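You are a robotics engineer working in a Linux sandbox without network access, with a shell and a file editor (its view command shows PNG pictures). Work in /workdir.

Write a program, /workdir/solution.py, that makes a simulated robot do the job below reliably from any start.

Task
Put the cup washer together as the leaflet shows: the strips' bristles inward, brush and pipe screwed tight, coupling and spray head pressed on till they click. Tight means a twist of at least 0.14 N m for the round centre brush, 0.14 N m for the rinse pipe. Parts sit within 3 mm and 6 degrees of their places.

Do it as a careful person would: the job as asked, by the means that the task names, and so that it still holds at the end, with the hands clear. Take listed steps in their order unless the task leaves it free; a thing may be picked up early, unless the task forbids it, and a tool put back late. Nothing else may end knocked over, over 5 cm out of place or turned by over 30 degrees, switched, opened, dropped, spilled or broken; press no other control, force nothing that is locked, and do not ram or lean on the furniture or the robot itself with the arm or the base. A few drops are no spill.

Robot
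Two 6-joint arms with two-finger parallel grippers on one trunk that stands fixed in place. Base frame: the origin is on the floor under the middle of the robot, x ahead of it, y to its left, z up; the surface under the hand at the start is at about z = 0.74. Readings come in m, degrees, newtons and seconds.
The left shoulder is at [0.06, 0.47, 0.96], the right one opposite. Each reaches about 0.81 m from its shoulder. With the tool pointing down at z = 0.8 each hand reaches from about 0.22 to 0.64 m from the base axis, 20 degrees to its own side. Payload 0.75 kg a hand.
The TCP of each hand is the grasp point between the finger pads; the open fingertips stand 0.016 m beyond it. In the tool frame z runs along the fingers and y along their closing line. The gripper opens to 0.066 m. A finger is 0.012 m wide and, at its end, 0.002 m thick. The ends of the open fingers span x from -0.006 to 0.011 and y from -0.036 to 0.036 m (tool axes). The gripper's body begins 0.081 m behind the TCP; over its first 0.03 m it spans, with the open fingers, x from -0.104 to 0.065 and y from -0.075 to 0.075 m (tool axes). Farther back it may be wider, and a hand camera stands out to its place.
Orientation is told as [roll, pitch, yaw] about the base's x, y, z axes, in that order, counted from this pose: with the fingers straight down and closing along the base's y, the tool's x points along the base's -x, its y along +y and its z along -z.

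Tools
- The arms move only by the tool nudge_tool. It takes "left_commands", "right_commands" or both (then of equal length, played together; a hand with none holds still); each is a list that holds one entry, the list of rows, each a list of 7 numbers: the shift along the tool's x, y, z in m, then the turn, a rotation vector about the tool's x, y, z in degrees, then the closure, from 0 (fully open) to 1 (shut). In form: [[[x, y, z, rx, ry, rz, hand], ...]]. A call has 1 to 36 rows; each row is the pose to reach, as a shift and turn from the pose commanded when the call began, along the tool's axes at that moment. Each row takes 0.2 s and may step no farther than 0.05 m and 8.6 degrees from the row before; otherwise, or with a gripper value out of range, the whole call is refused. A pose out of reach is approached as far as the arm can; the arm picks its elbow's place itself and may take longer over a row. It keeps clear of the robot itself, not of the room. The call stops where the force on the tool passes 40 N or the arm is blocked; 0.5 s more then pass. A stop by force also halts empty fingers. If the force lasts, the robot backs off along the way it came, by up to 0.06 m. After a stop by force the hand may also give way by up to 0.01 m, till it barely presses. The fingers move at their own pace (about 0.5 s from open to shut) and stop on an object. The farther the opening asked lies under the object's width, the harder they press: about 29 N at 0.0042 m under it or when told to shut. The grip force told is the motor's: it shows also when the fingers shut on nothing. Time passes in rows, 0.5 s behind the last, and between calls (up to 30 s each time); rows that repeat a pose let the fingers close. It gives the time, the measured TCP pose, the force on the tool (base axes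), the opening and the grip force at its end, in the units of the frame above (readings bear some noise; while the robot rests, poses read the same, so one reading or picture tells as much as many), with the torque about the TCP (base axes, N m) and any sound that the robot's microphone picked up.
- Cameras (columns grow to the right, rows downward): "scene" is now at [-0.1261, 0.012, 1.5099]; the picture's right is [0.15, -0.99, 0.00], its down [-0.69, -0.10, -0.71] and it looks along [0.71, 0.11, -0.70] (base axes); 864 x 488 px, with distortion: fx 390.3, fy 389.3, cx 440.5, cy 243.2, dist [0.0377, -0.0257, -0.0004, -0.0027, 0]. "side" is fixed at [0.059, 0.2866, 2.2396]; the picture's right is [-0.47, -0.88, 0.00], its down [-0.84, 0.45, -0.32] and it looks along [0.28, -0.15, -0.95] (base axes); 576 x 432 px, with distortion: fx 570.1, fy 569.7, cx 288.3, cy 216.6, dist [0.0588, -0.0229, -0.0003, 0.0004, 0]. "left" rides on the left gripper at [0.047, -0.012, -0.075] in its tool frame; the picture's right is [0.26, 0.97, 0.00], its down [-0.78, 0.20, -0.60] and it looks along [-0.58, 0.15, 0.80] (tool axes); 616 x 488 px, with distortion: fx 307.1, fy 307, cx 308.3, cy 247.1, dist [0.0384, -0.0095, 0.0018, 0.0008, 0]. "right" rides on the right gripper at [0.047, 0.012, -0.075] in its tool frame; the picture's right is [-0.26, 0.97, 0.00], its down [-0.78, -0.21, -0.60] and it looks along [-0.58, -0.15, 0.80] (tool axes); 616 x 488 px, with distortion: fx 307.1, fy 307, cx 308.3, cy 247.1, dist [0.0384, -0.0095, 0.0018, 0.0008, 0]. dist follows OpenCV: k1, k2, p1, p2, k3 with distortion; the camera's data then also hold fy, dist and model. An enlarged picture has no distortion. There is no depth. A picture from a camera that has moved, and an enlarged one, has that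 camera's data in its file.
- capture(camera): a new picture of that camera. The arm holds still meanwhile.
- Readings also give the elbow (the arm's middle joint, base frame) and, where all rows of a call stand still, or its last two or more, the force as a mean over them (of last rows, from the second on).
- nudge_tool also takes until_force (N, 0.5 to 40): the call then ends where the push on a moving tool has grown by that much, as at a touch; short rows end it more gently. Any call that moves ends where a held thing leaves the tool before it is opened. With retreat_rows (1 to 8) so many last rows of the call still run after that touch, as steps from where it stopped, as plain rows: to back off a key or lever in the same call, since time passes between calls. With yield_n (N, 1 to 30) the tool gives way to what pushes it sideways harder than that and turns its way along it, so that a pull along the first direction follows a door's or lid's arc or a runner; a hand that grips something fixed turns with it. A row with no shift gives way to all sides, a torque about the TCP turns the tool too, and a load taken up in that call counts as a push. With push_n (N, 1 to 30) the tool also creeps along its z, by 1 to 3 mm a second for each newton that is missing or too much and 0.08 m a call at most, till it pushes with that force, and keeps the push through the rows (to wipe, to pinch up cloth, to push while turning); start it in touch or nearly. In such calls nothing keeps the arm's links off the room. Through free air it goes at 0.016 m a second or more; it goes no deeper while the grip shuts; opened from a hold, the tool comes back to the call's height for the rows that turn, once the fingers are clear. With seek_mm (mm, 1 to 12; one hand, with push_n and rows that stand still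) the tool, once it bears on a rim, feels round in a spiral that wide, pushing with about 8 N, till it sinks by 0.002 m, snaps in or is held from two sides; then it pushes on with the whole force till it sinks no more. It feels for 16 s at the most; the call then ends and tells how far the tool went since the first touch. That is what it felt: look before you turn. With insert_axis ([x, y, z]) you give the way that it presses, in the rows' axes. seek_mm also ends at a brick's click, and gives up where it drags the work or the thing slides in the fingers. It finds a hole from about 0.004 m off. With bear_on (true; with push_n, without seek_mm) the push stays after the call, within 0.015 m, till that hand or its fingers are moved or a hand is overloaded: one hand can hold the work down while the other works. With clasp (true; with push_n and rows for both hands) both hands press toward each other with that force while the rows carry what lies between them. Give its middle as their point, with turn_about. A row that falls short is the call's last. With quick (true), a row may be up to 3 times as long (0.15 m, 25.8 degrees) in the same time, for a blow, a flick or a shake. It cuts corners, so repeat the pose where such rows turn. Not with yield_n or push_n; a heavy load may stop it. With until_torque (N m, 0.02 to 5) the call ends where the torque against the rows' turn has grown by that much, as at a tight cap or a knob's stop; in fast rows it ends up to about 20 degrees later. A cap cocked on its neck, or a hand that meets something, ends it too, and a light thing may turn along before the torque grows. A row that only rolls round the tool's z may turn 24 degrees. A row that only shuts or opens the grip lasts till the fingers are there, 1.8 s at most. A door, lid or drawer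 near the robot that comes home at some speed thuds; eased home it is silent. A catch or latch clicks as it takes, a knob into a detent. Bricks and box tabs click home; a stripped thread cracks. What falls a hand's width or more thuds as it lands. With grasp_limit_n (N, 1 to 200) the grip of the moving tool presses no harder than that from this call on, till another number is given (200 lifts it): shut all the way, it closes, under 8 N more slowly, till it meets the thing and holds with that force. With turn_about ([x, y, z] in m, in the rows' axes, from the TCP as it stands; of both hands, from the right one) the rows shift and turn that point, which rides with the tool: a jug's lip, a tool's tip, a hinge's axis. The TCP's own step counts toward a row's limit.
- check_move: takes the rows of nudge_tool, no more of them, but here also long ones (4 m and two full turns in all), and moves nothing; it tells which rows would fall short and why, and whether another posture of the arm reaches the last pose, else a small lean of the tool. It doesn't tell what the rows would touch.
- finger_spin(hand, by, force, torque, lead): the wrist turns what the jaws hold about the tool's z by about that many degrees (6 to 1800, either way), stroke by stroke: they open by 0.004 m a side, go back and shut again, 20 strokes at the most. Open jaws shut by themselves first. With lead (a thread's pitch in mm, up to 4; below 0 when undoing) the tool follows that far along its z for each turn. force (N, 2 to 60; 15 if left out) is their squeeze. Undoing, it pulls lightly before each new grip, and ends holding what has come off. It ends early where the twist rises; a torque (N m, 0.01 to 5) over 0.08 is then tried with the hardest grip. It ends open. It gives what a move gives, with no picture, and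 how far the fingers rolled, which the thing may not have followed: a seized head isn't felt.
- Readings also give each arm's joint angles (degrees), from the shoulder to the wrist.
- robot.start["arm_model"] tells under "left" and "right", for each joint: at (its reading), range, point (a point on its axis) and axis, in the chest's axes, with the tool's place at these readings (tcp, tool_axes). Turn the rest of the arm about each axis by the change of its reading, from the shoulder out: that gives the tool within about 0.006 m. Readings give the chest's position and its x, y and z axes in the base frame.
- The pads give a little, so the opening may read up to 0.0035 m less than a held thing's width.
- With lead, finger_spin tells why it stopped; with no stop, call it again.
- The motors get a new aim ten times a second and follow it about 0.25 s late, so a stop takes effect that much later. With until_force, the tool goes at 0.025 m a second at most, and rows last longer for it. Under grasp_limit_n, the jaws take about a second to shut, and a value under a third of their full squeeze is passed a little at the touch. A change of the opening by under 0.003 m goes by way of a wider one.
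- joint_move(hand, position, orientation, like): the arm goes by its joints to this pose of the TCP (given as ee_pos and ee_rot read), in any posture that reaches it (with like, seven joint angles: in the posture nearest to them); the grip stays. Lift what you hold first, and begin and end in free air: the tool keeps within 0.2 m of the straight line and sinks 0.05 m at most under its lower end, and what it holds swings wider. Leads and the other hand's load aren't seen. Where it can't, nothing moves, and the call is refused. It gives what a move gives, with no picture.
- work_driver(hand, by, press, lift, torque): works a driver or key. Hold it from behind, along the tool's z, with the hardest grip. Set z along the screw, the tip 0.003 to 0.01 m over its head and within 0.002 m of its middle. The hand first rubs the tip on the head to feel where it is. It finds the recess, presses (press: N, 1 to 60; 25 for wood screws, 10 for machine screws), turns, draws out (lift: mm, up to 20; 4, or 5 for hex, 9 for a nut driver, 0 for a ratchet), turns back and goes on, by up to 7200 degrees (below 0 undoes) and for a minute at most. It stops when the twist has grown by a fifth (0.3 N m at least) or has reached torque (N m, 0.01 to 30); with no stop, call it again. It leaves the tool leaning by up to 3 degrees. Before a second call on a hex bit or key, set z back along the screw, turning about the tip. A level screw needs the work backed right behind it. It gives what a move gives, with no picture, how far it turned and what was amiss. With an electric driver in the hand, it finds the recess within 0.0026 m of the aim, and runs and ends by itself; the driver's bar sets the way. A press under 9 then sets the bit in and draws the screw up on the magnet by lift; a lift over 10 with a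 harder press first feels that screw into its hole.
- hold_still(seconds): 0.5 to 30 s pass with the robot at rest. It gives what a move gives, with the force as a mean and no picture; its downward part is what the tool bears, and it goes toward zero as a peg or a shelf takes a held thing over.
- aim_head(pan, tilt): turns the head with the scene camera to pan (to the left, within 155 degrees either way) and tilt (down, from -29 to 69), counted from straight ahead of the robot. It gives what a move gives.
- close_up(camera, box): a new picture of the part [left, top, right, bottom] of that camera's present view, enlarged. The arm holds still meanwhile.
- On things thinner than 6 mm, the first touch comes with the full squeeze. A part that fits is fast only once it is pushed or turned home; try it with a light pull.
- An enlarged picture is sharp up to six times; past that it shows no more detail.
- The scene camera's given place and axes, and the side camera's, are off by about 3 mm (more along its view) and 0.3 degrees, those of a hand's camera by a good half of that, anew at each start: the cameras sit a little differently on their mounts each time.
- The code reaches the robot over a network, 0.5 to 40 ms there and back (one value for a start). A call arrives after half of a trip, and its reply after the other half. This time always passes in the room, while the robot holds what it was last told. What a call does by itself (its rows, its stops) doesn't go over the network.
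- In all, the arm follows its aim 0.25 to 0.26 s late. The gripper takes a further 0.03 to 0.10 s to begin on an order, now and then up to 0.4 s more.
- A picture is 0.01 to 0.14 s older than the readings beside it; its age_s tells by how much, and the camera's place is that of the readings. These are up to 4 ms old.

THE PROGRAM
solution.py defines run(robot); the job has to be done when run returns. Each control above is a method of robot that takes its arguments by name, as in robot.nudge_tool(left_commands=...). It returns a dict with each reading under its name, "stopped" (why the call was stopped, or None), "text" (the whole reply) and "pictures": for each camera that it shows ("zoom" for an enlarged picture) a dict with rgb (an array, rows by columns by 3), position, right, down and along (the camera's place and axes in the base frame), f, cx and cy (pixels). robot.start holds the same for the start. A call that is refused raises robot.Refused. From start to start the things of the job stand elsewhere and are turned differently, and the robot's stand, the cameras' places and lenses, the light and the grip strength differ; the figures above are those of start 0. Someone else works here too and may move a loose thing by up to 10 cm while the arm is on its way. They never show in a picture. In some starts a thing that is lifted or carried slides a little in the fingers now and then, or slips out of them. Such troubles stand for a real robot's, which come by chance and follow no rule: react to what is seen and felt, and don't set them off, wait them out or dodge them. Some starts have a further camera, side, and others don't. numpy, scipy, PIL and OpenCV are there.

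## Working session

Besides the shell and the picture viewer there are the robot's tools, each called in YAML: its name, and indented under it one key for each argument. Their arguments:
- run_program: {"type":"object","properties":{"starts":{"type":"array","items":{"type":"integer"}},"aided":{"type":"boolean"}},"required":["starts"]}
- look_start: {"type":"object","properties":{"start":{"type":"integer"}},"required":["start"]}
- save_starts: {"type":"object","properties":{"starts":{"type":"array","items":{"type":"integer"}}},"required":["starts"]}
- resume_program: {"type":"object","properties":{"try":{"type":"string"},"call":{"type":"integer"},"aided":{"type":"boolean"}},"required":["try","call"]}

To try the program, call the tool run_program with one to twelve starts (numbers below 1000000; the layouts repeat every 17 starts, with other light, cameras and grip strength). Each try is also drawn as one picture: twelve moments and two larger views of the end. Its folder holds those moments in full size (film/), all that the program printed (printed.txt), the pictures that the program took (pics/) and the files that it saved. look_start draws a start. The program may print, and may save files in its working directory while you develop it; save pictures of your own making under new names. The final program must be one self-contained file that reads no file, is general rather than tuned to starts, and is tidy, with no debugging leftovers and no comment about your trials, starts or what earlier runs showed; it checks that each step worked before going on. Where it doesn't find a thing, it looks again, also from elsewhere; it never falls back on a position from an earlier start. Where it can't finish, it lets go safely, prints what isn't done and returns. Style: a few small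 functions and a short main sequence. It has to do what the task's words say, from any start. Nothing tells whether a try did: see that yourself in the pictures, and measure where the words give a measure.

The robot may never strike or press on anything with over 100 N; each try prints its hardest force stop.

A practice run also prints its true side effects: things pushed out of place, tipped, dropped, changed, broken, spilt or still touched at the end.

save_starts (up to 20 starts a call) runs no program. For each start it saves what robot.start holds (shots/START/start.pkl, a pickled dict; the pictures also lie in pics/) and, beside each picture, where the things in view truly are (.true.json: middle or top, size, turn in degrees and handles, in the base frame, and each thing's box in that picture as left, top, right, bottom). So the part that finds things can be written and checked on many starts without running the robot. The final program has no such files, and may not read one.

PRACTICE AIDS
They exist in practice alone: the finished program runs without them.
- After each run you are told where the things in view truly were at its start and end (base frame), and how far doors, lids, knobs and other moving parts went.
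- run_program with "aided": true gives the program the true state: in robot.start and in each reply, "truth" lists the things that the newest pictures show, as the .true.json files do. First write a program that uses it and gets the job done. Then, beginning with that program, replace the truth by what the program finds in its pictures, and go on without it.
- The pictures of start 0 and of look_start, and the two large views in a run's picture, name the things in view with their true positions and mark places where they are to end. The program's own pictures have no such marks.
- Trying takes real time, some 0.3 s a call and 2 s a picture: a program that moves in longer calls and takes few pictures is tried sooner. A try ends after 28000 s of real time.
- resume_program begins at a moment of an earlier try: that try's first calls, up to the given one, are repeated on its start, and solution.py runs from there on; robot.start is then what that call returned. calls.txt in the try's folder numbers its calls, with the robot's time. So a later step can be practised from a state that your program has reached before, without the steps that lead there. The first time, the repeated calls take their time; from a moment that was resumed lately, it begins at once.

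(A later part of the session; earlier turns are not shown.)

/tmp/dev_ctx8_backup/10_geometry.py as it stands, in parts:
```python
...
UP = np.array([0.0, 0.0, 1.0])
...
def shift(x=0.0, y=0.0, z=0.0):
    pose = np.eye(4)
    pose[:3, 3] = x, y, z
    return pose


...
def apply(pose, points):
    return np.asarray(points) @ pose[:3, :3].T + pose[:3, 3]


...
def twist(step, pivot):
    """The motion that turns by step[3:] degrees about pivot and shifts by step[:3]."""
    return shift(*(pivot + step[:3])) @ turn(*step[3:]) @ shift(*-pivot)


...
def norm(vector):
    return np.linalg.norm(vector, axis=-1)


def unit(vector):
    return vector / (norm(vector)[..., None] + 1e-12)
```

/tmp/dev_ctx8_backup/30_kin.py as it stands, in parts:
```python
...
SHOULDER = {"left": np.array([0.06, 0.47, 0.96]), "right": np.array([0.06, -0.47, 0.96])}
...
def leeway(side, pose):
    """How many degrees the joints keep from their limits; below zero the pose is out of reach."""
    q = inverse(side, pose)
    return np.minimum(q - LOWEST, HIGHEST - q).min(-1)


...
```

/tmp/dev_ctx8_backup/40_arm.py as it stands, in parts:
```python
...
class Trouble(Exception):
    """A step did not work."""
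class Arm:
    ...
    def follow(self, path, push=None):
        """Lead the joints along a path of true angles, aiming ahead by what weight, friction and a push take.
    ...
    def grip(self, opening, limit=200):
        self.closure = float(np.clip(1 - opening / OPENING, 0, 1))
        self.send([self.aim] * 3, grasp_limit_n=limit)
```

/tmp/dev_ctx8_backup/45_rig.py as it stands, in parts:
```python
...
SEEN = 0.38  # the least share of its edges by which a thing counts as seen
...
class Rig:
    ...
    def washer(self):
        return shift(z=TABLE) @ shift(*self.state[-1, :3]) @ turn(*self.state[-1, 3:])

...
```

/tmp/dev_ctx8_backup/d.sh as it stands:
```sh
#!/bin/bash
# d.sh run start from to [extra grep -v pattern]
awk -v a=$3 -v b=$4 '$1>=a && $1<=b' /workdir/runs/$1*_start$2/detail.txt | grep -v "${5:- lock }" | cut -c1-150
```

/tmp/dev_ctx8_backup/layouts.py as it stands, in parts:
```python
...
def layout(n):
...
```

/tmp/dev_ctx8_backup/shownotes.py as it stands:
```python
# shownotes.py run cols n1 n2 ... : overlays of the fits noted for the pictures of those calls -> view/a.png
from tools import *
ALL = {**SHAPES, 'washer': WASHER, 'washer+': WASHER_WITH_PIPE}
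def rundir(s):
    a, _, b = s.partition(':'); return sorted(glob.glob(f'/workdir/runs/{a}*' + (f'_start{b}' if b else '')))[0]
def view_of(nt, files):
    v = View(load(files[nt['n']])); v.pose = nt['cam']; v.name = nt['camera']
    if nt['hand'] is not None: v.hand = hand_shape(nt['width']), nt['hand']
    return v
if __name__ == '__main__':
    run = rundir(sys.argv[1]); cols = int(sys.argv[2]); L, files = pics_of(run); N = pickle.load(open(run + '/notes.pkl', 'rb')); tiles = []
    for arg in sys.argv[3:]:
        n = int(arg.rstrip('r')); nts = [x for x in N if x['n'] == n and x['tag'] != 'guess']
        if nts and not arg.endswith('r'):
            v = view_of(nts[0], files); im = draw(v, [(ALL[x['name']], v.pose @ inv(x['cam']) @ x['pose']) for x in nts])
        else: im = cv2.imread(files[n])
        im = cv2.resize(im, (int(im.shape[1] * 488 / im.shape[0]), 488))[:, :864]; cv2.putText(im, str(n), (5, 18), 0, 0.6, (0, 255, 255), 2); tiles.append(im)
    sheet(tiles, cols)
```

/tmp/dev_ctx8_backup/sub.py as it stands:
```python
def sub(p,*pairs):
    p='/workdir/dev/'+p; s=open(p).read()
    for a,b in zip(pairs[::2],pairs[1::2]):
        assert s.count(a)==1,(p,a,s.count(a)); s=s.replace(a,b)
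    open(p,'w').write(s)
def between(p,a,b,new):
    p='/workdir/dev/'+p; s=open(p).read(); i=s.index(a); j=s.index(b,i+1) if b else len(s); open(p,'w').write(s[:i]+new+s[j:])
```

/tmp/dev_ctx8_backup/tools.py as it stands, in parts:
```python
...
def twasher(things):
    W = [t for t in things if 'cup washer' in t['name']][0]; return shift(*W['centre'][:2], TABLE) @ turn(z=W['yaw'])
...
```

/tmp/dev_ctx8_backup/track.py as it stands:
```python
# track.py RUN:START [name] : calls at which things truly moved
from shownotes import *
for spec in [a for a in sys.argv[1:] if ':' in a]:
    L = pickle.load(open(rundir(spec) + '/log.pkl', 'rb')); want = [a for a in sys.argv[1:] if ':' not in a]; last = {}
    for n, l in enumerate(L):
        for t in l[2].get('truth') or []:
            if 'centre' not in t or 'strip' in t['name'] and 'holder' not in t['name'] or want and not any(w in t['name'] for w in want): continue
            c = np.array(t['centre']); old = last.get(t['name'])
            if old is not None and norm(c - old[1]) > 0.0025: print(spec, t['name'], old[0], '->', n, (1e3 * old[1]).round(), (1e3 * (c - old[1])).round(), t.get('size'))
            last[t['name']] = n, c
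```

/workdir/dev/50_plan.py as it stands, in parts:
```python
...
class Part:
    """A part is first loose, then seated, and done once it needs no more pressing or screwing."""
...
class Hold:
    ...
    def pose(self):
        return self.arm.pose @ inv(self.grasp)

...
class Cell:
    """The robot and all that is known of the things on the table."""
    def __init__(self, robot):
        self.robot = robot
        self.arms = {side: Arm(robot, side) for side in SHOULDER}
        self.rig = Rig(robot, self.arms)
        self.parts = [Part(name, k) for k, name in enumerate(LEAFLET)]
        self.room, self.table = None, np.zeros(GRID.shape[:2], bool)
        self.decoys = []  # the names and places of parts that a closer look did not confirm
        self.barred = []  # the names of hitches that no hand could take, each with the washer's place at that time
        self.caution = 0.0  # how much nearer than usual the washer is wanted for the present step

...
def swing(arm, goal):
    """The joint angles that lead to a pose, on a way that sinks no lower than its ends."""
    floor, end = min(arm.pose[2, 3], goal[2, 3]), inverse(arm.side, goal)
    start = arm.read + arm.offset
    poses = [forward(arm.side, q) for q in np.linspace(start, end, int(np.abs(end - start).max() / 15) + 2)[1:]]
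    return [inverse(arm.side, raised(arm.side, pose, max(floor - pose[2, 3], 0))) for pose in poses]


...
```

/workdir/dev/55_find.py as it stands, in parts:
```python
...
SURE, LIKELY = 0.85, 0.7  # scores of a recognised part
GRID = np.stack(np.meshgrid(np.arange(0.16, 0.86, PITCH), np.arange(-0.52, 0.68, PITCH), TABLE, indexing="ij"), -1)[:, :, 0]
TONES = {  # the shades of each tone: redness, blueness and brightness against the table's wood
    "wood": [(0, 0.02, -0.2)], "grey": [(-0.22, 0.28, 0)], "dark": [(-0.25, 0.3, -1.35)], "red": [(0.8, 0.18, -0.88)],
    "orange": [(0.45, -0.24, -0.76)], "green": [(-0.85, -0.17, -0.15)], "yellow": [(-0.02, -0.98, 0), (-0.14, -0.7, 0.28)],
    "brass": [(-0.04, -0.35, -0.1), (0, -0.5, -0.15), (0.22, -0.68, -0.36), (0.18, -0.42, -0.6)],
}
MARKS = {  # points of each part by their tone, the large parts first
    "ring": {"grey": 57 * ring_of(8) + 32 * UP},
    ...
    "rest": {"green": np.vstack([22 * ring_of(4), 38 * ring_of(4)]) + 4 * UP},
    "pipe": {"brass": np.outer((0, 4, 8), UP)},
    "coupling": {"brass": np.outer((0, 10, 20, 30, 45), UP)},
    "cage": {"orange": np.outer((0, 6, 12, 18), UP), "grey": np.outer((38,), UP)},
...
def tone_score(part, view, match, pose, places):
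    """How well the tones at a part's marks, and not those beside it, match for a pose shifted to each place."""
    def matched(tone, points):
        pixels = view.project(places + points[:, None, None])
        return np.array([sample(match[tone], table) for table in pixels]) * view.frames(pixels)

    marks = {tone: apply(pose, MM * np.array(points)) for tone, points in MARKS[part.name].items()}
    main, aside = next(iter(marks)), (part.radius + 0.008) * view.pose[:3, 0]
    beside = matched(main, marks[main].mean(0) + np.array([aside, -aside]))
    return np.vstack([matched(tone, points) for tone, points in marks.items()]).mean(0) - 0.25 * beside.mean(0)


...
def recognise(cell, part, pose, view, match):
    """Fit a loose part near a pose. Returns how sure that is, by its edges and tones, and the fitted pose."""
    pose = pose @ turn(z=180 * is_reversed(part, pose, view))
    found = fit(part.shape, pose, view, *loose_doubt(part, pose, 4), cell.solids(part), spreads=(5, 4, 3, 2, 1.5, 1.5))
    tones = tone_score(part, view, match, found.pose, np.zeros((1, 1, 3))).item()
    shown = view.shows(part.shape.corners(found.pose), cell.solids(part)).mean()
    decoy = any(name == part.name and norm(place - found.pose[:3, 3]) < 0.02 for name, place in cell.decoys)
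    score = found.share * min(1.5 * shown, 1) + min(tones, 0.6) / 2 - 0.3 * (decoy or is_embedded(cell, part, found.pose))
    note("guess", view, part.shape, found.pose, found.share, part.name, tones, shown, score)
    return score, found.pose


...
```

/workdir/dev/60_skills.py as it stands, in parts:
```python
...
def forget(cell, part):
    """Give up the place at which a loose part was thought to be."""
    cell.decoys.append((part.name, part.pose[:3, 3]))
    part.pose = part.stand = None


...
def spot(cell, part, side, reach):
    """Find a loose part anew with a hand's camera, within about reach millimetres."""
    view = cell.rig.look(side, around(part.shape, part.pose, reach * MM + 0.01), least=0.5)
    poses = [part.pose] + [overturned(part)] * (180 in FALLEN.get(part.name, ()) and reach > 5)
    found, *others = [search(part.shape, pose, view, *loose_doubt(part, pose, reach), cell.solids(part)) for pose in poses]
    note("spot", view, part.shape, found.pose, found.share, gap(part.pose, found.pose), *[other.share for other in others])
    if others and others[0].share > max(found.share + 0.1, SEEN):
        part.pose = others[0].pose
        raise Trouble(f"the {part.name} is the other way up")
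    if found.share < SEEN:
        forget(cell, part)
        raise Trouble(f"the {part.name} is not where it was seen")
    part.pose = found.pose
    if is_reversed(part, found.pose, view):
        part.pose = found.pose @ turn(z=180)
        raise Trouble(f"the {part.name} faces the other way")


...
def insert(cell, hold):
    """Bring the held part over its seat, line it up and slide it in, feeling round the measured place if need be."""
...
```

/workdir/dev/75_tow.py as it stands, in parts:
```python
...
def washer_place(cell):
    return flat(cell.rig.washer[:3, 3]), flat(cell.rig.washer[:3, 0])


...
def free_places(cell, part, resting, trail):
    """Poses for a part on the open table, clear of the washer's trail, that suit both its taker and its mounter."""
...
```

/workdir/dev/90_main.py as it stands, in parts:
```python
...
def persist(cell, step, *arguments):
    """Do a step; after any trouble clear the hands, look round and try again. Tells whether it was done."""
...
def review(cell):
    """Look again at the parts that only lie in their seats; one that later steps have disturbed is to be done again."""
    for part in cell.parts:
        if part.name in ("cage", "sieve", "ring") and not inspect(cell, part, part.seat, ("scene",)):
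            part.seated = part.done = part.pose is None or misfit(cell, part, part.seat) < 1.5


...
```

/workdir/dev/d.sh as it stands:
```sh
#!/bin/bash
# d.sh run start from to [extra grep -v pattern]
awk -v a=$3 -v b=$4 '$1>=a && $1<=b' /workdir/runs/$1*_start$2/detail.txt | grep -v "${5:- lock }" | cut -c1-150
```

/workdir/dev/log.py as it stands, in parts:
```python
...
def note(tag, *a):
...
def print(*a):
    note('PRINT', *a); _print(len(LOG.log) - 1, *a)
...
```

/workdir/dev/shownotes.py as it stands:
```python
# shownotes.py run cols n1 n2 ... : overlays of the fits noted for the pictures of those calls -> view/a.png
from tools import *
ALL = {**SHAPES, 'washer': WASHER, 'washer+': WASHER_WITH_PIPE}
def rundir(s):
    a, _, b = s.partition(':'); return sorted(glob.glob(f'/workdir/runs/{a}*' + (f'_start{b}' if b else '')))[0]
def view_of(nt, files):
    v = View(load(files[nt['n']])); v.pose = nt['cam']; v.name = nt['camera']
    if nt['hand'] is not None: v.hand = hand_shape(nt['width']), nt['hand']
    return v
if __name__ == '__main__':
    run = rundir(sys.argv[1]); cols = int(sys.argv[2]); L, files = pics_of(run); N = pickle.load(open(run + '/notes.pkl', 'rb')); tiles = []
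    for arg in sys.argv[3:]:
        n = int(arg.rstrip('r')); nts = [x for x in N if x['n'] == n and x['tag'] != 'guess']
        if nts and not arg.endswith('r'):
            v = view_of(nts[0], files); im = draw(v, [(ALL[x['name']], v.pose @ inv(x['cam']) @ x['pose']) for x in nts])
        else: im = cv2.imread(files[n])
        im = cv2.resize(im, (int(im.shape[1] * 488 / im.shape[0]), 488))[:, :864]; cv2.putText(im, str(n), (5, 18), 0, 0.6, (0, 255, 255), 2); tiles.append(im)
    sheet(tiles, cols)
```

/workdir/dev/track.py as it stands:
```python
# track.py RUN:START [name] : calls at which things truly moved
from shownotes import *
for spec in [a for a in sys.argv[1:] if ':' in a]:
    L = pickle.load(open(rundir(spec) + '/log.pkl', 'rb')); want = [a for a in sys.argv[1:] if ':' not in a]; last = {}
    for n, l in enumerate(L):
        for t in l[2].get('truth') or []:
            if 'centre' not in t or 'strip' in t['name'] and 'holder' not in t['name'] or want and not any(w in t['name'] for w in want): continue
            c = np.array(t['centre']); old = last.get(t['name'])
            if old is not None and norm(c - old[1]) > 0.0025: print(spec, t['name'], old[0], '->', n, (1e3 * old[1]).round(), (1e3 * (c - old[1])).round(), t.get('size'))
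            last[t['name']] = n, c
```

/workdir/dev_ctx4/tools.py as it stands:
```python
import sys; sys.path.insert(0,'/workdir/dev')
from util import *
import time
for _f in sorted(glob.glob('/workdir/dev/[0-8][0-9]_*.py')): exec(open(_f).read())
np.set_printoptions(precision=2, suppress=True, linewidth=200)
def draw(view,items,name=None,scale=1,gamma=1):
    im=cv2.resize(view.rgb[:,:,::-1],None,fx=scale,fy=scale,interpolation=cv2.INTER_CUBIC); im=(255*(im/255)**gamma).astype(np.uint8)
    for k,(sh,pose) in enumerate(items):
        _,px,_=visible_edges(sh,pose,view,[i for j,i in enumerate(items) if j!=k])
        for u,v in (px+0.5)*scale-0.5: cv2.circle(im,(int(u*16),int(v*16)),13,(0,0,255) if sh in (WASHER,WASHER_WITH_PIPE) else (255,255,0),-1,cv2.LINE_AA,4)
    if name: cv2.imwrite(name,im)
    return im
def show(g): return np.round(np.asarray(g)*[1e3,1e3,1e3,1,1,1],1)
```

```bash
cd /workdir && export OMP_NUM_THREADS=1 OPENBLAS_NUM_THREADS=1 && python3 - <<'E'
import sys; sys.path.insert(0,'dev')
from sub import *
between('55_find.py', 'TONES = {', 'MARKS = {', '''TONES = {  # the shades of each tone: redness, blueness and brightness against the table's wood
    "wood": [(0, 0.02, -0.2)], "grey": [(-0.22, 0.28, 0)], "dark": [(-0.25, 0.3, -1.35)], "red": [(0.8, 0.18, -0.88)],
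    "orange": [(0.45, -0.24, -0.76)], "green": [(-0.85, -0.17, -0.15)],
    "yellow": [(-0.1, -0.35, 0), (0, -0.5, -0.15), (0.18, -0.7, -0.36), (0.18, -0.42, -0.6), (0, -0.95, 0), (-0.14, -0.7, 0.28)],
}
''')
sub('55_find.py', '"pipe": {"brass"', '"pipe": {"yellow"', '"coupling": {"brass"', '"coupling": {"yellow"',
'''    beside = matched(main, marks[main].mean(0) + np.array([aside, -aside]))
''', '''    beside = matched(main, marks[main].mean(0) + np.array([aside, -aside])).mean(0) * (0.25 if main == "grey" else 0.9)
''', ''' - 0.25 * beside.mean(0)''', ''' - beside''')
sub('60_skills.py', '''    if found.share < SEEN:
        forget''', '''    if found.share < (SEEN if part.name == "brush" else 0.5):
        forget''')
E
(python3 dev/t_survey.py 021:102 021:104 021:107 021:108 021:109 021:110 > /tmp/a.txt &  python3 dev/t_survey.py 021:112 021:113 021:114 021:115 021:117 021:118 > /tmp/b.txt; wait); cat /tmp/a.txt /tmp/b.txt | sed 's/([^)]*)//g; s/ ok//g';  python3 dev/t_redetect.py 021:113 222 head
```

```text
021:102 rin 1.22/0.70|bru 1.03/0.71|str 1.05/0.83|str 1.05/0.91|str 1.09/0.91|str 1.02/0.91|res 1.08/0.47|pip 1.08/0.77|cou 1.02/0.80|cag 1.15/0.63|hea 1.11/0.66|sie 1.01/0.66|sle 1.21/0.67
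021:104 rin 1.24/0.69|bru 1.06/0.74|str 1.11/0.74|str 1.12/0.74|str 1.07/0.75|str 1.05/0.75|res 1.08/0.48|pip 1.12/0.72|cou 1.06/0.80|cag 1.12/0.71|hea 1.14/0.77|sie 1.00/0.64|sle 1.17/0.64
021:107 rin 1.23/0.69|bru 1.07/0.71|str 1.09/0.72|str 1.09/0.72|str 1.06/0.75|str 1.04/0.75|res 1.06/0.49|pip 1.06/0.75|cou 1.05/0.76|cag NONE 0.63/0.66|hea 1.14/0.47|sie 1.07/0.69|sle 1.21/0.71
021:108 rin 1.22/0.70|bru 1.05/0.76|str 1.04/0.69|str 1.00/0.69|str 0.99/0.69|str 0.98/0.69|res 1.06/0.48|pip 1.08/0.74|cou 1.10/0.70|cag 1.09/0.59|hea 1.12/0.57|sie 1.01/0.61|sle 1.17/0.80
021:109 rin 1.23/0.70|bru 1.05/0.75|str 1.07/0.88|str 1.07/0.91|str 0.99/0.91|str WRONG0.65,0.23 0.89/0.91|res 1.05/0.44|pip 1.08/0.68|cou 1.08/0.77|cag 1.16/0.63|hea 1.05/0.68|sie 1.02/0.64|sle 1.22/0.65
021:110 rin 1.24/0.72|bru 1.04/0.71|str 1.09/0.58|str 1.09/0.71|str 1.09/0.72|str 1.07/0.72|res 1.09/0.46|pip 1.10/0.63|cou 1.05/0.77|cag 1.18/0.69|hea 1.15/0.71|sie NONE -/0.64|sle 1.18/0.72
021:112 rin 1.23/0.67|bru 1.08/0.66|str 1.07/0.76|str 1.05/0.75|str 1.05/0.75|str 1.04/0.75|res 1.07/0.41|pip 1.06/0.69|cou 1.04/0.78|cag 1.17/0.70|hea 1.11/0.67|sie 0.97/0.60|sle 1.20/0.61
021:113 rin 1.22/0.70|bru 1.03/0.69|str 1.04/0.71|str 1.03/0.71|str 1.00/0.79|str 1.06/0.76|res 1.07/0.46|pip 1.11/0.68|cou 1.05/0.78|cag 1.11/0.56|hea 1.13/0.72|sie 1.10/0.56|sle 1.17/0.75
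021:114 rin 1.23/0.67|bru 1.03/0.73|str 1.05/0.81|str 1.05/0.81|str 1.03/0.81|str 1.00/0.81|res 1.05/0.43|pip 1.09/0.68|cou 0.91/0.78|cag 1.12/0.52|hea 1.07/0.69|sie 0.99/0.77|sle 1.09/0.73
021:115 rin 1.23/0.73|bru 1.06/0.69|str 1.08/0.69|str 1.09/0.73|str 1.08/0.73|str 1.09/0.73|res 1.04/0.50|pip 1.08/0.67|cou 1.04/0.79|cag 1.14/0.60|hea 1.14/0.68|sie 0.98/0.66|sle 1.19/0.72
021:117 rin 1.23/0.72|bru 1.09/0.77|str 1.02/0.67|str 1.02/0.77|str 1.01/0.77|str 1.00/0.77|res 1.07/0.47|pip 1.09/0.76|cou 1.06/0.74|cag 1.12/0.58|hea 1.13/0.69|sie 0.97/0.64|sle 1.21/0.73
021:118 rin 1.21/0.69|bru 1.09/0.73|str 1.06/0.89|str 1.04/0.77|str 1.00/0.71|str 0.99/0.71|res 1.07/0.47|pip 1.11/0.71|cou 1.08/0.81|cag NONE -/0.63|hea 1.12/0.66|sie 1.02/0.67|sle 1.22/0.72
[([0.445, -0.122, 0.751], [0.024, 0.024, 0.022])]
[230, 231] 2s
   [ 444. -121.  760.] [-0.02  0.01 -1.  ] share 0.84 tone 0.89 score 1.14
   [ 444. -122.  760.] [-0.02 -0.   -1.  ] share 0.84 tone 0.89 score 1.14
   [ 450. -123.  750.] [-1.    0.04 -0.01] share 0.77 tone 0.86 score 1.07
   [ 450. -122.  749.] [-0.96  0.27 -0.01] share 0.74 tone 0.86 score 1.04
   [ 633. -215.  760.] [-0.  0. -1.] share 0.70 tone 0.65 score 1.00
   [ 627. -224.  750.] [0.1  0.99 0.02] share 0.70 tone 0.97 score 1.00
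```

```bash
cd /workdir && export OMP_NUM_THREADS=1 OPENBLAS_NUM_THREADS=1 && python3 - <<'E'
import sys; sys.path.insert(0,'dev')
from sub import *
sub('55_find.py', '''    decoy = any(name == part.name and norm(place - found.pose[:3, 3]) < 0.02 for name, place in cell.decoys)
''', '''    decoy = any(name == part.name and norm(apply(other - found.pose, (0 * UP, 0.02 * UP))).max() < 0.008 for name, other in cell.decoys)
''')
sub('60_skills.py', 'cell.decoys.append((part.name, part.pose[:3, 3]))', 'cell.decoys.append((part.name, part.pose))')
sub('50_plan.py', 'the names and places of parts that a closer look', 'the names and poses of parts that a closer look')
from tools import *
W = {n: tuple(np.round(twasher(layout(n))[:2, 3], 3).tolist()) for n in range(17)}
open('dev/x_drop.py', 'w').write('WASHERS = ' + repr(W) + '''
PLANS = {  # layout: parts to mount (* = dropped once, with a tilt)
    1: 'cage*50 sieve*40 coupling*50', 3: 'cage*20 sieve*60 coupling*30', 4: 'brush*0', 9: 'brush*20', 14: 'pipe*0 sleeve*50', 6: 'pipe*15 head*50',
    5: 'strip*0', 8: 'strip*10', 16: 'strip*20', 12: 'pipe sleeve*30 rest*50 head*25', 0: 'strip*5', 7: 'ring*30 cage*60',
}
LIMIT = 900
def experiment(robot):
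    global pick
    cell, real_pick, drops = Cell(robot), pick, {}
    if not persist(cell, set_up): return
    n = min(WASHERS, key=lambda n: norm(cell.rig.washer[:2, 3] - WASHERS[n]))
    def pick(cell, hold):
        real_pick(cell, hold)
        if hold.part.name in drops:
            tilt, arm = drops.pop(hold.part.name), hold.arm
            room = [p for p in free_places(cell, Part('cage').__class__('cage') if False else proxy(hold), np.eye(4), [washer_place(cell)])]
            goal = shift(*((room[0] if room else hold.origin) - arm.pose)[:2, 3]) @ arm.pose
            way = np.cross(goal[:3, 3] - SHOULDER[arm.side], UP) * (1, 1, 0)
            for sign in (1, -1):
                tilted = twist(np.r_[0, 0, 0, sign * tilt * unit(way)], goal[:3, 3]) @ goal
                if leeway(arm.side, tilted) > 0: arm.follow(swing(arm, tilted)); break
            note('DROP', hold.part.name, hold.pose); arm.grip(0.06); arm.hold = None
            raise Trouble('dropped on purpose')
    def proxy(hold):
        part = Part('rest'); part.pose = hold.origin; part.seat = hold.part.seat; return part
    for word in PLANS[n].split():
        name, _, tilt = word.partition('*')
        if tilt: drops[name] = float(tilt)
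        part = next(p for p in cell.parts if p.name == name and not p.done)
        for p in cell.parts[:cell.parts.index(part)]:
            if not p.done: cell.parts.remove(p); cell.parts.append(p)
        print(name, persist(cell, mount, part))
''')
E
sed -i "s/Part('cage').__class__('cage') if False else //" dev/x_drop.py; dev/build.sh dev dev/x_drop.py
```

```text
2030 solution.py
```

run_program:
  starts: [137,141,140]
  aided: true

```text
start 137: the program ran to its end; ended at 901 s after 331 calls; force stops 0; side effects: none; picture: runs/022_start137/film.png
truly, at the start (base frame, m): blue cup washer middle [0.44, -0.056, 0.817], turned -84.0 degrees; brush strip middle [0.614, 0.339, 0.826], turned -80.0 degrees; brush strip middle [0.624, 0.288, 0.826], turned -80.0 degrees; brush strip middle [0.633, 0.237, 0.826], turned -80.0 degrees; brush strip middle [0.643, 0.186, 0.826], turned -80.0 degrees; grey pot ring middle [0.474, 0.212, 0.757], turned 122.0 degrees; drain sieve middle [0.309, -0.129, 0.754], turned -173.0 degrees; orange tablet cage middle [0.324, 0.194, 0.759], turned 43.0 degrees; white valve sleeve middle [0.282, -0.215, 0.753], turned -107.0 degrees; green cup rest middle [0.333, -0.328, 0.749], turned 82.0 degrees; round centre brush middle [0.513, -0.31, 0.831], turned 105.0 degrees; brass hose coupling middle [0.301, 0.049, 0.768], turned 174.0 degrees; rinse pipe middle [0.536, -0.397, 0.818], turned 105.0 degrees; yellow spray head middle [0.575, -0.174, 0.751], turned -175.0 degrees; steel collar middle [0.59, 0.64, 0.761], turned 90.0 degrees; white bearing ring middle [0.59, 0.695, 0.767], turned 90.0 degrees
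truly, at the end (base frame, m): blue cup washer middle [0.42, 0.005, 0.817], turned -83.0 degrees; brush strip middle [0.614, 0.339, 0.826], turned -80.0 degrees; brush strip middle [0.624, 0.288, 0.826], turned -80.0 degrees; brush strip middle [0.633, 0.237, 0.826], turned -80.0 degrees; brush strip middle [0.643, 0.186, 0.826], turned -80.0 degrees; grey pot ring middle [0.48, 0.292, 0.757], turned 151.0 degrees; drain sieve middle [0.656, -0.085, 0.754], turned -174.0 degrees; orange tablet cage middle [0.304, 0.151, 0.752], turned -24.0 degrees; white valve sleeve middle [0.282, -0.215, 0.753], turned -107.0 degrees; green cup rest middle [0.333, -0.328, 0.749], turned 82.0 degrees; round centre brush middle [0.513, -0.31, 0.831], turned 105.0 degrees; brass hose coupling middle [0.301, 0.049, 0.768], turned 174.0 degrees; rinse pipe middle [0.536, -0.397, 0.818], turned 105.0 degrees; yellow spray head middle [0.575, -0.174, 0.751], turned -175.0 degrees; brush strip holder middle [0.634, 0.264, 0.757], turned -80.0 degrees
16 Trouble: the cage is the other way up
37 Trouble: dropped on purpose
67 Trouble: the cage is not where it was seen
100 Trouble: the cage is not where it was seen
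131 Trouble: the cage is not where it was seen
160 Trouble: no hand can bring the cage to its seat
169 Trouble: no hand can bring the cage to its seat
178 Trouble: no hand can bring the cage to its seat
178 cage False
227 Trouble: dropped on purpose
243 Trouble: no hand can bring the sieve to its seat
252 Trouble: no hand can bring the sieve to its seat
261 Trouble: no hand can bring the sieve to its seat
270 Trouble: no hand can bring the sieve to its seat
279 Trouble: no hand can bring the sieve to its seat
288 Trouble: no hand can bring the sieve to its seat
297 Trouble: no hand can bring the sieve to its seat
297 sieve False
307 Trouble: the fingers do not get round the coupling
330 Trouble: the fingers do not get round the coupling
^^^^^^^^^^^^^^^^^^^^^^^^^^^^^^^^^^^^^^^^^^^^^^^^^
  File "solution.py", line 1885, in clear_hands
    arm.grip(max(arm.width + GAPE / 2, 0.02) if arm.closure == 1 else arm.width)
    ~~~~~~~~^^^^^^^^^^^^^^^^^^^^^^^^^^^^^^^^^^^^^^^^^^^^^^^^^^^^^^^^^^^^^^^^^^^^
  File "solution.py", line 572, in grip
    self.send([self.aim] * 3, grasp_limit_n=limit)
    ~~~~~~~~~^^^^^^^^^^^^^^^^^^^^^^^^^^^^^^^^^^^^^
  File "solution.py", line 524, in send
    self.update(self.robot.nudge_tool(**{self.side + "_commands": commands}, **options))
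                ~~~~~~~~~~~~~~~~~~~~~^^^^^^^^^^^^^^^^^^^^^^^^^^^^^^^^^^^^^^^^^^^^^^^^^^
  File "solution.py", line 1958, in call
    if self.t > globals().get('LIMIT', 2300): raise SystemError('time limit of the practice log')
                                              ^^^^^^^^^^^^^^^^^^^^^^^^^^^^^^^^^^^^^^^^^^^^^^^^^^^
SystemError: time limit of the practice log

start 141: the program ran to its end; ended at 613 s after 275 calls; force stops 0; side effects: none; picture: runs/022_start141/film.png
truly, at the start (base frame, m): blue cup washer middle [0.499, 0.039, 0.817], turned -86.0 degrees; brush strip middle [0.618, 0.436, 0.826], turned -99.0 degrees; brush strip middle [0.61, 0.384, 0.826], turned -99.0 degrees; brush strip middle [0.602, 0.333, 0.826], turned -99.0 degrees; brush strip middle [0.594, 0.282, 0.826], turned -99.0 degrees; grey pot ring middle [0.433, 0.404, 0.757], turned -67.0 degrees; drain sieve middle [0.336, -0.028, 0.754], turned 131.0 degrees; orange tablet cage middle [0.701, 0.16, 0.759], turned -83.0 degrees; white valve sleeve middle [0.643, -0.101, 0.753], turned -48.0 degrees; green cup rest middle [0.408, -0.211, 0.749], turned 160.0 degrees; round centre brush middle [0.663, -0.223, 0.831], turned 71.0 degrees; brass hose coupling middle [0.359, 0.028, 0.768], turned 47.0 degrees; rinse pipe middle [0.633, -0.307, 0.818], turned 71.0 degrees; yellow spray head middle [0.374, 0.094, 0.751], turned -157.0 degrees; peg holder middle [0.649, -0.262, 0.755], turned -109.0 degrees; mustard dip middle [0.415, -0.44, 0.751], turned -93.0 degrees
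truly, at the end (base frame, m): blue cup washer middle [0.378, 0.081, 0.817], turned -85.0 degrees; brush strip middle [0.618, 0.436, 0.826], turned -99.0 degrees; brush strip middle [0.61, 0.384, 0.826], turned -99.0 degrees; brush strip middle [0.457, 0.292, 0.752], turned 66.0 degrees; brush strip middle [0.593, 0.282, 0.826], turned -99.0 degrees; grey pot ring middle [0.433, 0.404, 0.757], turned -67.0 degrees; drain sieve middle [0.519, -0.187, 0.754], turned 56.0 degrees; orange tablet cage middle [0.701, 0.16, 0.759], turned -83.0 degrees; white valve sleeve middle [0.643, -0.101, 0.753], turned -48.0 degrees; green cup rest middle [0.408, -0.211, 0.749], turned 160.0 degrees; round centre brush middle [0.663, -0.223, 0.831], turned 71.0 degrees; brass hose coupling middle [0.314, -0.149, 0.768], turned 168.0 degrees; rinse pipe middle [0.633, -0.307, 0.818], turned 71.0 degrees; yellow spray head middle [0.314, -0.209, 0.751], turned -86.0 degrees; herb dip middle [0.415, -0.535, 0.751], turned -89.0 degrees; mustard dip middle [0.415, -0.44, 0.751], turned -93.0 degrees
23 Trouble: the head is not where it was seen
124 Trouble: dropped on purpose
230 Trouble: no hand can bring the strip to its seat
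239 Trouble: no hand can bring the strip to its seat
248 Trouble: no hand can bring the strip to its seat
257 Trouble: no hand can bring the strip to its seat
266 Trouble: no hand can bring the strip to its seat
275 Trouble: no hand can bring the strip to its seat
275 strip False

start 140: the program ran to its end; ended at 504 s after 228 calls; force stops 0; side effects: none; picture: runs/022_start140/film.png
truly, at the start (base frame, m): blue cup washer middle [0.49, 0.01, 0.817], turned -90.0 degrees; brush strip middle [0.515, 0.366, 0.826], turned -88.0 degrees; brush strip middle [0.517, 0.315, 0.826], turned -88.0 degrees; brush strip middle [0.519, 0.263, 0.826], turned -88.0 degrees; brush strip middle [0.521, 0.211, 0.826], turned -88.0 degrees; grey pot ring middle [0.354, 0.298, 0.757], turned 2.0 degrees; drain sieve middle [0.591, -0.188, 0.754], turned -2.0 degrees; orange tablet cage middle [0.369, -0.352, 0.759], turned 65.0 degrees; white valve sleeve middle [0.609, -0.028, 0.753], turned -135.0 degrees; green cup rest middle [0.416, -0.236, 0.749], turned -90.0 degrees; round centre brush middle [0.556, -0.279, 0.831], turned 99.0 degrees; brass hose coupling middle [0.342, -0.019, 0.768], turned -109.0 degrees; rinse pipe middle [0.57, -0.368, 0.818], turned 99.0 degrees; yellow spray head middle [0.672, -0.288, 0.751], turned 22.0 degrees; brush strip holder middle [0.524, 0.289, 0.757], turned -88.0 degrees; peg holder middle [0.562, -0.32, 0.755], turned -81.0 degrees
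truly, at the end (base frame, m): blue cup washer middle [0.374, 0.0, 0.817], turned -103.0 degrees; brush strip middle [0.515, 0.366, 0.826], turned -88.0 degrees; brush strip middle [0.517, 0.315, 0.826], turned -88.0 degrees; brush strip middle [0.519, 0.263, 0.826], turned -88.0 degrees; brush strip middle [0.521, 0.211, 0.826], turned -88.0 degrees; grey pot ring middle [0.354, 0.298, 0.757], turned 2.0 degrees; drain sieve middle [0.591, -0.188, 0.754], turned -2.0 degrees; orange tablet cage middle [0.317, -0.382, 0.752], turned 105.0 degrees; white valve sleeve middle [0.609, -0.028, 0.753], turned -135.0 degrees; green cup rest middle [0.416, -0.235, 0.749], turned -91.0 degrees; round centre brush middle [0.389, 0.065, 0.856], turned -67.0 degrees; brass hose coupling middle [0.294, -0.21, 0.768], turned -17.0 degrees; rinse pipe middle [0.57, -0.368, 0.818], turned 99.0 degrees; yellow spray head middle [0.672, -0.288, 0.751], turned 22.0 degrees; herb dip middle [0.365, -0.585, 0.751], turned -89.0 degrees; mustard dip middle [0.365, -0.49, 0.751], turned -93.0 degrees
80 Trouble: dropped on purpose
106 Trouble: the fingers do not get round the brush
140 Trouble: the brush is not where it was seen
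228 brush True
```

```bash
cd /workdir && dev/d.sh 022 137 0 180 | grep -v "dragged\|slid" | head -70; python3 dev/track.py 022:137 cage sieve | cut -c1-140
```

```text
14 t22 STEP cage
14 t22 hold cage right 45 0.024
16 t46 spot r cage 0.64 [-4.5 1.9 2.6 0.1 0.1 -0] 0.811
16 t46 PRINT Trouble: the cage is the other way up
27 t62 STEP cage
27 t62 aside cage left [0.279 -0.0143] [0.693 -0.721 6.12e-17]
29 t77 spot l cage 0.92 [5.5 -2.5 -1.5 -0.4 -1.1 -0.1] 0.643
32 t80 spot l cage 0.90 [0.9 0.7 -0.1 0.3 -0.3 0]
34 t84 took left cage 0.022 0.024
36 t88 DROP cage [326 197 983] lean [0.9 0.5] yaw -150
37 t89 HEARD heard: thud
37 t89 PRINT Trouble: dropped on purpose
65 t160 STEP cage
65 t160 hold cage right 70 0.024
67 t174 spot r cage 0.31 [-20 12.1 -0.5 0.7 -1.3 8.4] 0.306
67 t174 PRINT Trouble: the cage is not where it was seen
96 t246 STEP cage
96 t246 hold cage right 70 0.024
98 t259 spot r cage 0.67 [6.3 -30.9 -0.2 0.1 -0.8 -18.7] 0.773
100 t261 spot r cage 0.43 [1.6 -3 1.2 -0 2.1 -1.4]
100 t261 PRINT Trouble: the cage is not where it was seen
129 t333 STEP cage
129 t333 hold cage right 70 0.024
131 t345 spot r cage 0.34 [-22.3 -5.1 0.8 0.6 0.4 10.2] 0.346
131 t345 PRINT Trouble: the cage is not where it was seen
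160 t417 STEP cage
160 t417 PRINT Trouble: no hand can bring the cage to its seat
169 t442 STEP cage
169 t442 PRINT Trouble: no hand can bring the cage to its seat
178 t461 STEP cage
178 t461 PRINT Trouble: no hand can bring the cage to its seat
178 t461 PRINT cage False
178 t461 STEP sieve
178 t461 plan 0.42 ['boss', 'boss'] 5 ['ring']
178 t461 aside ring left [0.484 0.296] [0 0 1]
180 t480 spot l ring 0.90 [-1.4 0.9 1.4 -0.1 -0 0]
022:137 orange tablet cage 34 -> 35 [323. 195. 759.] [ 0.  1. 13.] [0.024, 0.024, 0.038]
022:137 orange tablet cage 35 -> 36 [323. 196. 772.] [  0.  -2. 192.] [0.024, 0.024, 0.038]
022:137 orange tablet cage 36 -> 37 [323. 194. 964.] [ -19.  -43. -212.] [0.024, 0.024, 0.038]
022:137 drain sieve 223 -> 224 [ 309. -130.  754.] [ 0.  0. 14.] [0.03, 0.03, 0.028]
022:137 drain sieve 224 -> 225 [ 309. -130.  768.] [  1.   1. 206.] [0.03, 0.03, 0.028]
022:137 drain sieve 225 -> 226 [ 310. -129.  974.] [ 113. -102.    5.] [0.03, 0.03, 0.028]
022:137 drain sieve 226 -> 227 [ 423. -231.  979.] [ 233.  146. -225.] [0.03, 0.03, 0.028]
```

```bash
cd /workdir && export OMP_NUM_THREADS=1 OPENBLAS_NUM_THREADS=1 && python3 dev/t_redetect.py 022:137 38 cage && cp view/a.png view/b.png && python3 dev/shownotes.py 022:137 3 16r 29r 67 98 100 131 && python3 dev/mont.py view/c.png 1 1 view/b.png view/a.png 2>&1 | tail -1; ls runs/022_start137/pics | head -3; cat dev/mont.py
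```

```text
[([0.304, 0.151, 0.752], [0.024, 0.024, 0.038])]
[46, 47] 3s
   [ 555. -501.  752.] [-0.93 -0.36  0.02] share 0.64 tone 0.34 score 0.81
   [ 520. -514.  752.] [ 0.93  0.38 -0.01] share 0.57 tone 0.27 score 0.71
   [ 726. -365.  752.] [ 0.24  0.97 -0.03] share 0.60 tone 0.21 score 0.70
   [708. 236. 752.] [-0.93 -0.38 -0.01] share 0.59 tone 0.20 score 0.69
   [685. 223. 778.] [-0.02  0.02 -1.  ] share 0.56 tone 0.21 score 0.66
   [ 748. -371.  753.] [ 0.22  0.97 -0.04] share 0.56 tone 0.20 score 0.66
000_left.json
000_left.png
000_right.json
import sys, cv2, numpy as np, os
# usage: mont.py out cols scale files...
out, cols, scale = sys.argv[1], int(sys.argv[2]), float(sys.argv[3])
ims = []
for f in sys.argv[4:]:
    im = cv2.imread(f)
    im = cv2.resize(im, None, fx=scale, fy=scale, interpolation=cv2.INTER_AREA if scale < 1 else cv2.INTER_CUBIC)
    cv2.putText(im, os.path.basename(f)[:-4], (4, 14), 0, 0.45, (0, 255, 255), 1)
    ims.append(im)
H, W = max(i.shape[0] for i in ims), max(i.shape[1] for i in ims)
rows = (len(ims) + cols - 1) // cols
M = np.zeros((rows * H, cols * W, 3), np.uint8)
for k, im in enumerate(ims):
    M[k // cols * H:k // cols * H + im.shape[0], k % cols * W:k % cols * W + im.shape[1]] = im
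cv2.imwrite(out, M)
```

```bash
cd /workdir && export OMP_NUM_THREADS=1 OPENBLAS_NUM_THREADS=1 && python3 dev/shownotes.py 022:137 3 16r 29 46r 47r 67 98
```

```text
(no output)
```

View /workdir/view/a.png

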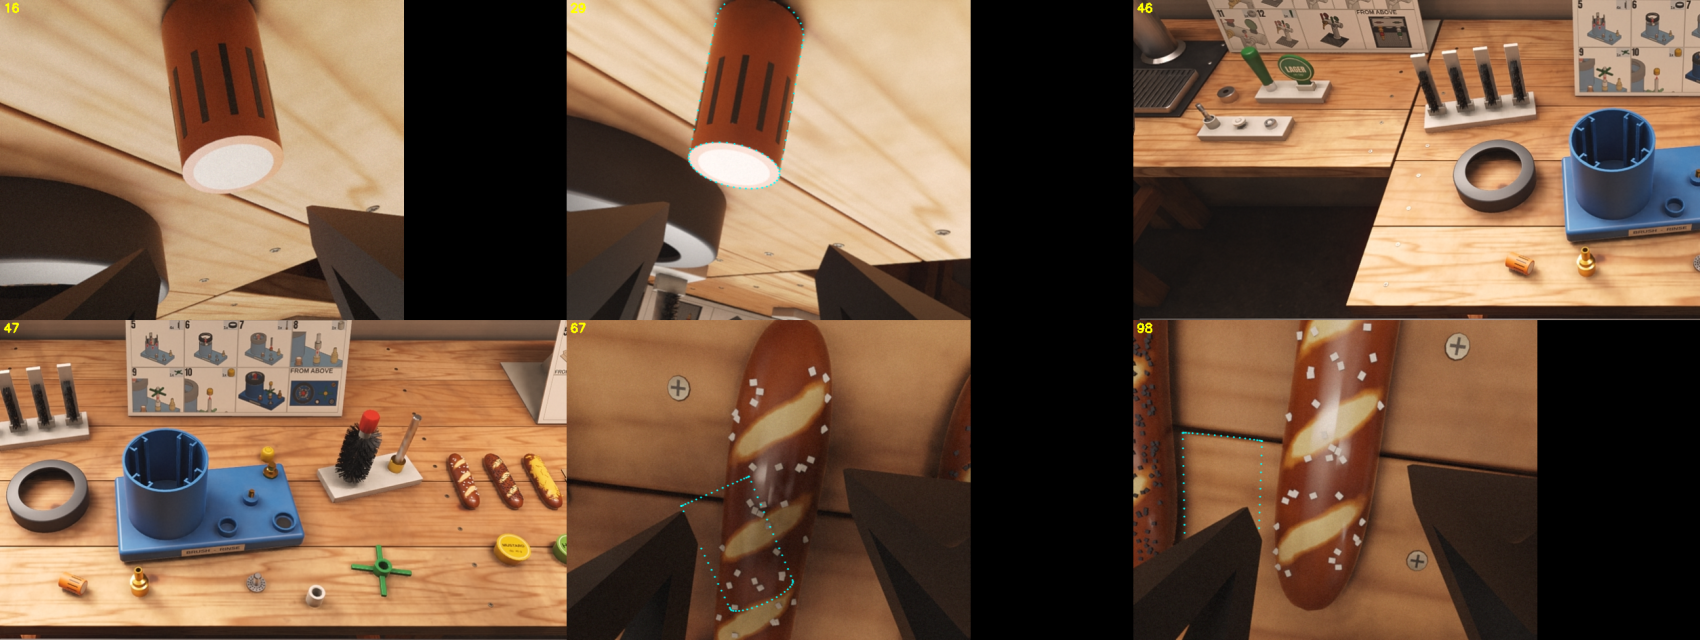

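```bash
cd /workdir && export OMP_NUM_THREADS=1 OPENBLAS_NUM_THREADS=1 && dev/d.sh 022 137 180 400 | grep -v "dragged\|slid" | head -50;  dev/d.sh 022 141 0 30 | head; dev/d.sh 022 141 110 232 | grep -v "dragged\|slid" | head -40; dev/d.sh 022 140 70 230 | grep -v "dragged\|slid\|stroke" | head -70
```

```text
180 t480 spot l ring 0.90 [-1.4 0.9 1.4 -0.1 -0 0]
182 t482 spot l ring 0.89 [0.7 0.3 -0.7 -0.1 -0 -0]
184 t485 took left ring 0.0165 0.021
198 t512 plan 0.25 ['boss', 'boss'] 5 []
206 t524 took right boss 0.0258 0.0256
216 t542 towed [-7 2.3 -0 0 0 2.9]
216 t542 hold sieve right 0 0.012
218 t548 spot r sieve 0.73 [2.3 1.3 -0.5 0.1 -0.1 -0]
220 t550 spot r sieve 0.73 [-0.7 -0.9 -0.2 -0 -0 -0]
223 t555 took right sieve 0.0104 0.012
226 t562 DROP sieve [438 -222 968] lean [-31.5 -20] yaw 10
227 t563 HEARD heard: thud
227 t563 PRINT Trouble: dropped on purpose
243 t593 STEP sieve
243 t593 PRINT Trouble: no hand can bring the sieve to its seat
252 t630 STEP sieve
252 t630 PRINT Trouble: no hand can bring the sieve to its seat
261 t665 STEP sieve
261 t665 PRINT Trouble: no hand can bring the sieve to its seat
270 t702 STEP sieve
270 t702 PRINT Trouble: no hand can bring the sieve to its seat
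279 t739 STEP sieve
279 t739 PRINT Trouble: no hand can bring the sieve to its seat
288 t776 STEP sieve
288 t776 PRINT Trouble: no hand can bring the sieve to its seat
297 t813 STEP sieve
297 t813 PRINT Trouble: no hand can bring the sieve to its seat
297 t813 PRINT sieve False
297 t813 STEP coupling
297 t813 plan 1.47 ['nipple', 'socket', 'nipple', 'socket'] 18 ['coupling']
297 t813 aside coupling right [0.28 -0.268] [0 0 1]
299 t852 spot r coupling 0.71 [-0.5 2.6 0.9 0.1 -0.1 -0]
301 t854 spot r coupling 0.69 [-0.1 0 0.8 0.1 -0 -0]
307 t860 PRINT Trouble: the fingers do not get round the coupling
318 t876 STEP coupling
318 t876 plan 1.47 ['nipple', 'socket', 'nipple', 'socket'] 18 ['coupling']
318 t876 aside coupling right [0.28 -0.268] [0 0 1]
320 t888 spot r coupling 0.72 [-0.1 -0 0.2 0.1 -0 -0]
324 t893 spot r coupling 0.70 [0.3 -0.3 -0.2 0.1 -0 -0]
330 t900 PRINT Trouble: the fingers do not get round the coupling
331 t901 CRASH Traceback (most recent call last):
331 t901 END cpu 412
20 t56 STEP strip
20 t56 plan 0.98 ['socket'] 7 ['head', 'sieve', 'coupling']
20 t56 aside head left [0.328 0.2] [0 0 1]
23 t71 spot l head 0.27 [-24.9 13 0.3 0 -0 0] 0.16
23 t71 PRINT Trouble: the head is not where it was seen
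112 t251 towed [-2.8 -0.1 -0 0 0 -0.6]
112 t251 hold strip left 20 0.024
114 t255 spot l strip 0.87 [8.7 1.4 0.1 1.1 -4.1 2.3]
118 t260 spot l strip 0.93 [1.4 -0 0.3 -0 -0.3 0.5]
120 t263 took left strip 0.0229 0.024
123 t270 DROP strip [488 256 960] lean [-2.2 0.6] yaw 171
124 t271 HEARD heard: thud
124 t271 PRINT Trouble: dropped on purpose
134 t281 STEP strip
134 t281 plan 0.65 ['nipple', 'socket'] 5 ['head']
134 t281 aside head right [0.316 -0.208] [0 0 1]
136 t301 spot r head 0.74 [0.9 -0.6 0 0 -0 -0] 0.383
138 t303 spot r head 0.70 [-0.1 -0 0 0 -0 0]
140 t306 took right head 0.0229 0.024
154 t339 plan 0.24 ['nipple', 'socket'] 5 []
160 t351 took right nipple 0.0143 0.0142
169 t367 towed [-2.9 3.6 -0 0 0 -0.6]
169 t367 plan 0.5 ['socket', 'nipple', 'socket', 'boss'] 8 []
175 t387 took right socket 0.0307 0.031
185 t405 towed [0.1 2.3 -0 0 0 0.2]
185 t405 plan 0.37 ['nipple', 'socket', 'boss'] 5 []
191 t416 took right nipple 0.0143 0.0142
200 t432 towed [6.7 -3.1 0 0 0 -0.6]
200 t432 plan 0.24 ['nipple', 'socket'] 4 []
206 t443 took right nipple 0.0146 0.0142
214 t457 towed [6.1 -4.5 -0 0 0 0.2]
214 t457 plan 0.24 ['nipple', 'boss'] 4 []
221 t470 took right nipple 0.0143 0.0142
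230 t487 towed [-7.7 8.1 -0 0 0 0.2]
230 t487 PRINT Trouble: no hand can bring the strip to its seat
70 t164 spot r brush 0.67 [-0.5 -2.2 -1.8 -0.8 -0.3 -0]
73 t167 spot r brush 0.64 [-0.3 0.2 -0.1 0.1 0 0]
77 t172 took right brush 0.0252 0.026
79 t177 DROP brush [518 -299 956] lean [0.6 -0.4] yaw -75
80 t179 HEARD heard: thud
80 t179 PRINT Trouble: dropped on purpose
93 t202 STEP brush
93 t202 hold brush right 50 0.026
96 t214 spot r brush 0.69 [-4.9 21 1.7 -0 0.2 7.2]
100 t217 spot r brush 0.70 [0.7 1.3 6 0.5 -2.6 0.5]
106 t229 PRINT Trouble: the fingers do not get round the brush
134 t298 STEP brush
134 t298 hold brush right 40 0.026
136 t306 spot r brush 0.65 [-0 -3.8 2.5 0.1 -0.8 -0.3]
140 t310 spot r brush 0.33 [1.9 2.1 9.5 -0 0.1 2.5]
140 t310 PRINT Trouble: the brush is not where it was seen
151 t324 STEP brush
151 t324 hold brush right 40 0.026
153 t335 spot r brush 0.54 [-6.4 15.4 2.6 0 -0 6.2]
155 t337 spot r brush 0.59 [3.6 1.8 5.3 0.5 -2.7 1]
157 t338 spot r brush 0.65 [-0 0.5 0.8 0.1 -0.4 0.3]
160 t343 took right brush 0.0256 0.026
166 t361 held r brush 0.59 [0.5 -0.9 1.3 -0.8 -0.3 0.2]
167 t361 refine l brush 0.56 [5.9 0.6 0.1 -0.5 -1.6 1] 
168 t361 refine s brush 0.46 [-0.1 0.3 -0.1 0.3 -0 0.2] 
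168 t361 = [0.6 13.8 132] lean [-1.2 -2.2] yaw 1
172 t366 held r brush 0.62 [-2.4 -2.8 -0.5 -0.7 0.2 0.2]
173 t366 refine l brush 0.66 [1 5.5 -0.1 1.4 -0.4 -0.1] 
174 t366 refine s brush 0.66 [-0.2 -0.5 -0.2 0.3 -0.1 0.4] 
174 t366 = [0.4 -2.9 112] lean [0.5 -0] yaw 1
180 t377 entered [-0.1 -0.5 -4.2 -0.4 -0.1 0.2]
185 t383 refine r brush 0.68 [0.9 -2 1.7 -0.5 -0.2 0] 
186 t383 refine l brush 0.61 [-0.4 0.3 -1.1 0 0.1 0] 
187 t383 refine s brush 0.71 [-0 0.7 -0.1 0.1 -0.1 -0] 
187 t383 inspected [0.8 0.6 0.5] lean [-0.4 -0.3] yaw -0 0.17
192 t400 spot l brush 0.61 [5.9 -3.2 1.5 -0.6 -1 0]
194 t402 spot l brush 0.61 [-0.3 0.4 -0.8 0 -0.1 -0]
196 t406 took left brush 0.0252 0.026
224 t496 refine l brush 0.60 [0.5 -1.5 1 -0.4 -0.1 -0] 
225 t496 refine s brush 0.59 [-0.1 -0.1 -0.3 -0.1 -0 -0] 
225 t496 inspected [1.5 0.8 0.8] lean [-0.5 -0.2] yaw -0 0.3
228 t504 PRINT brush True
228 t504 END cpu 60
```

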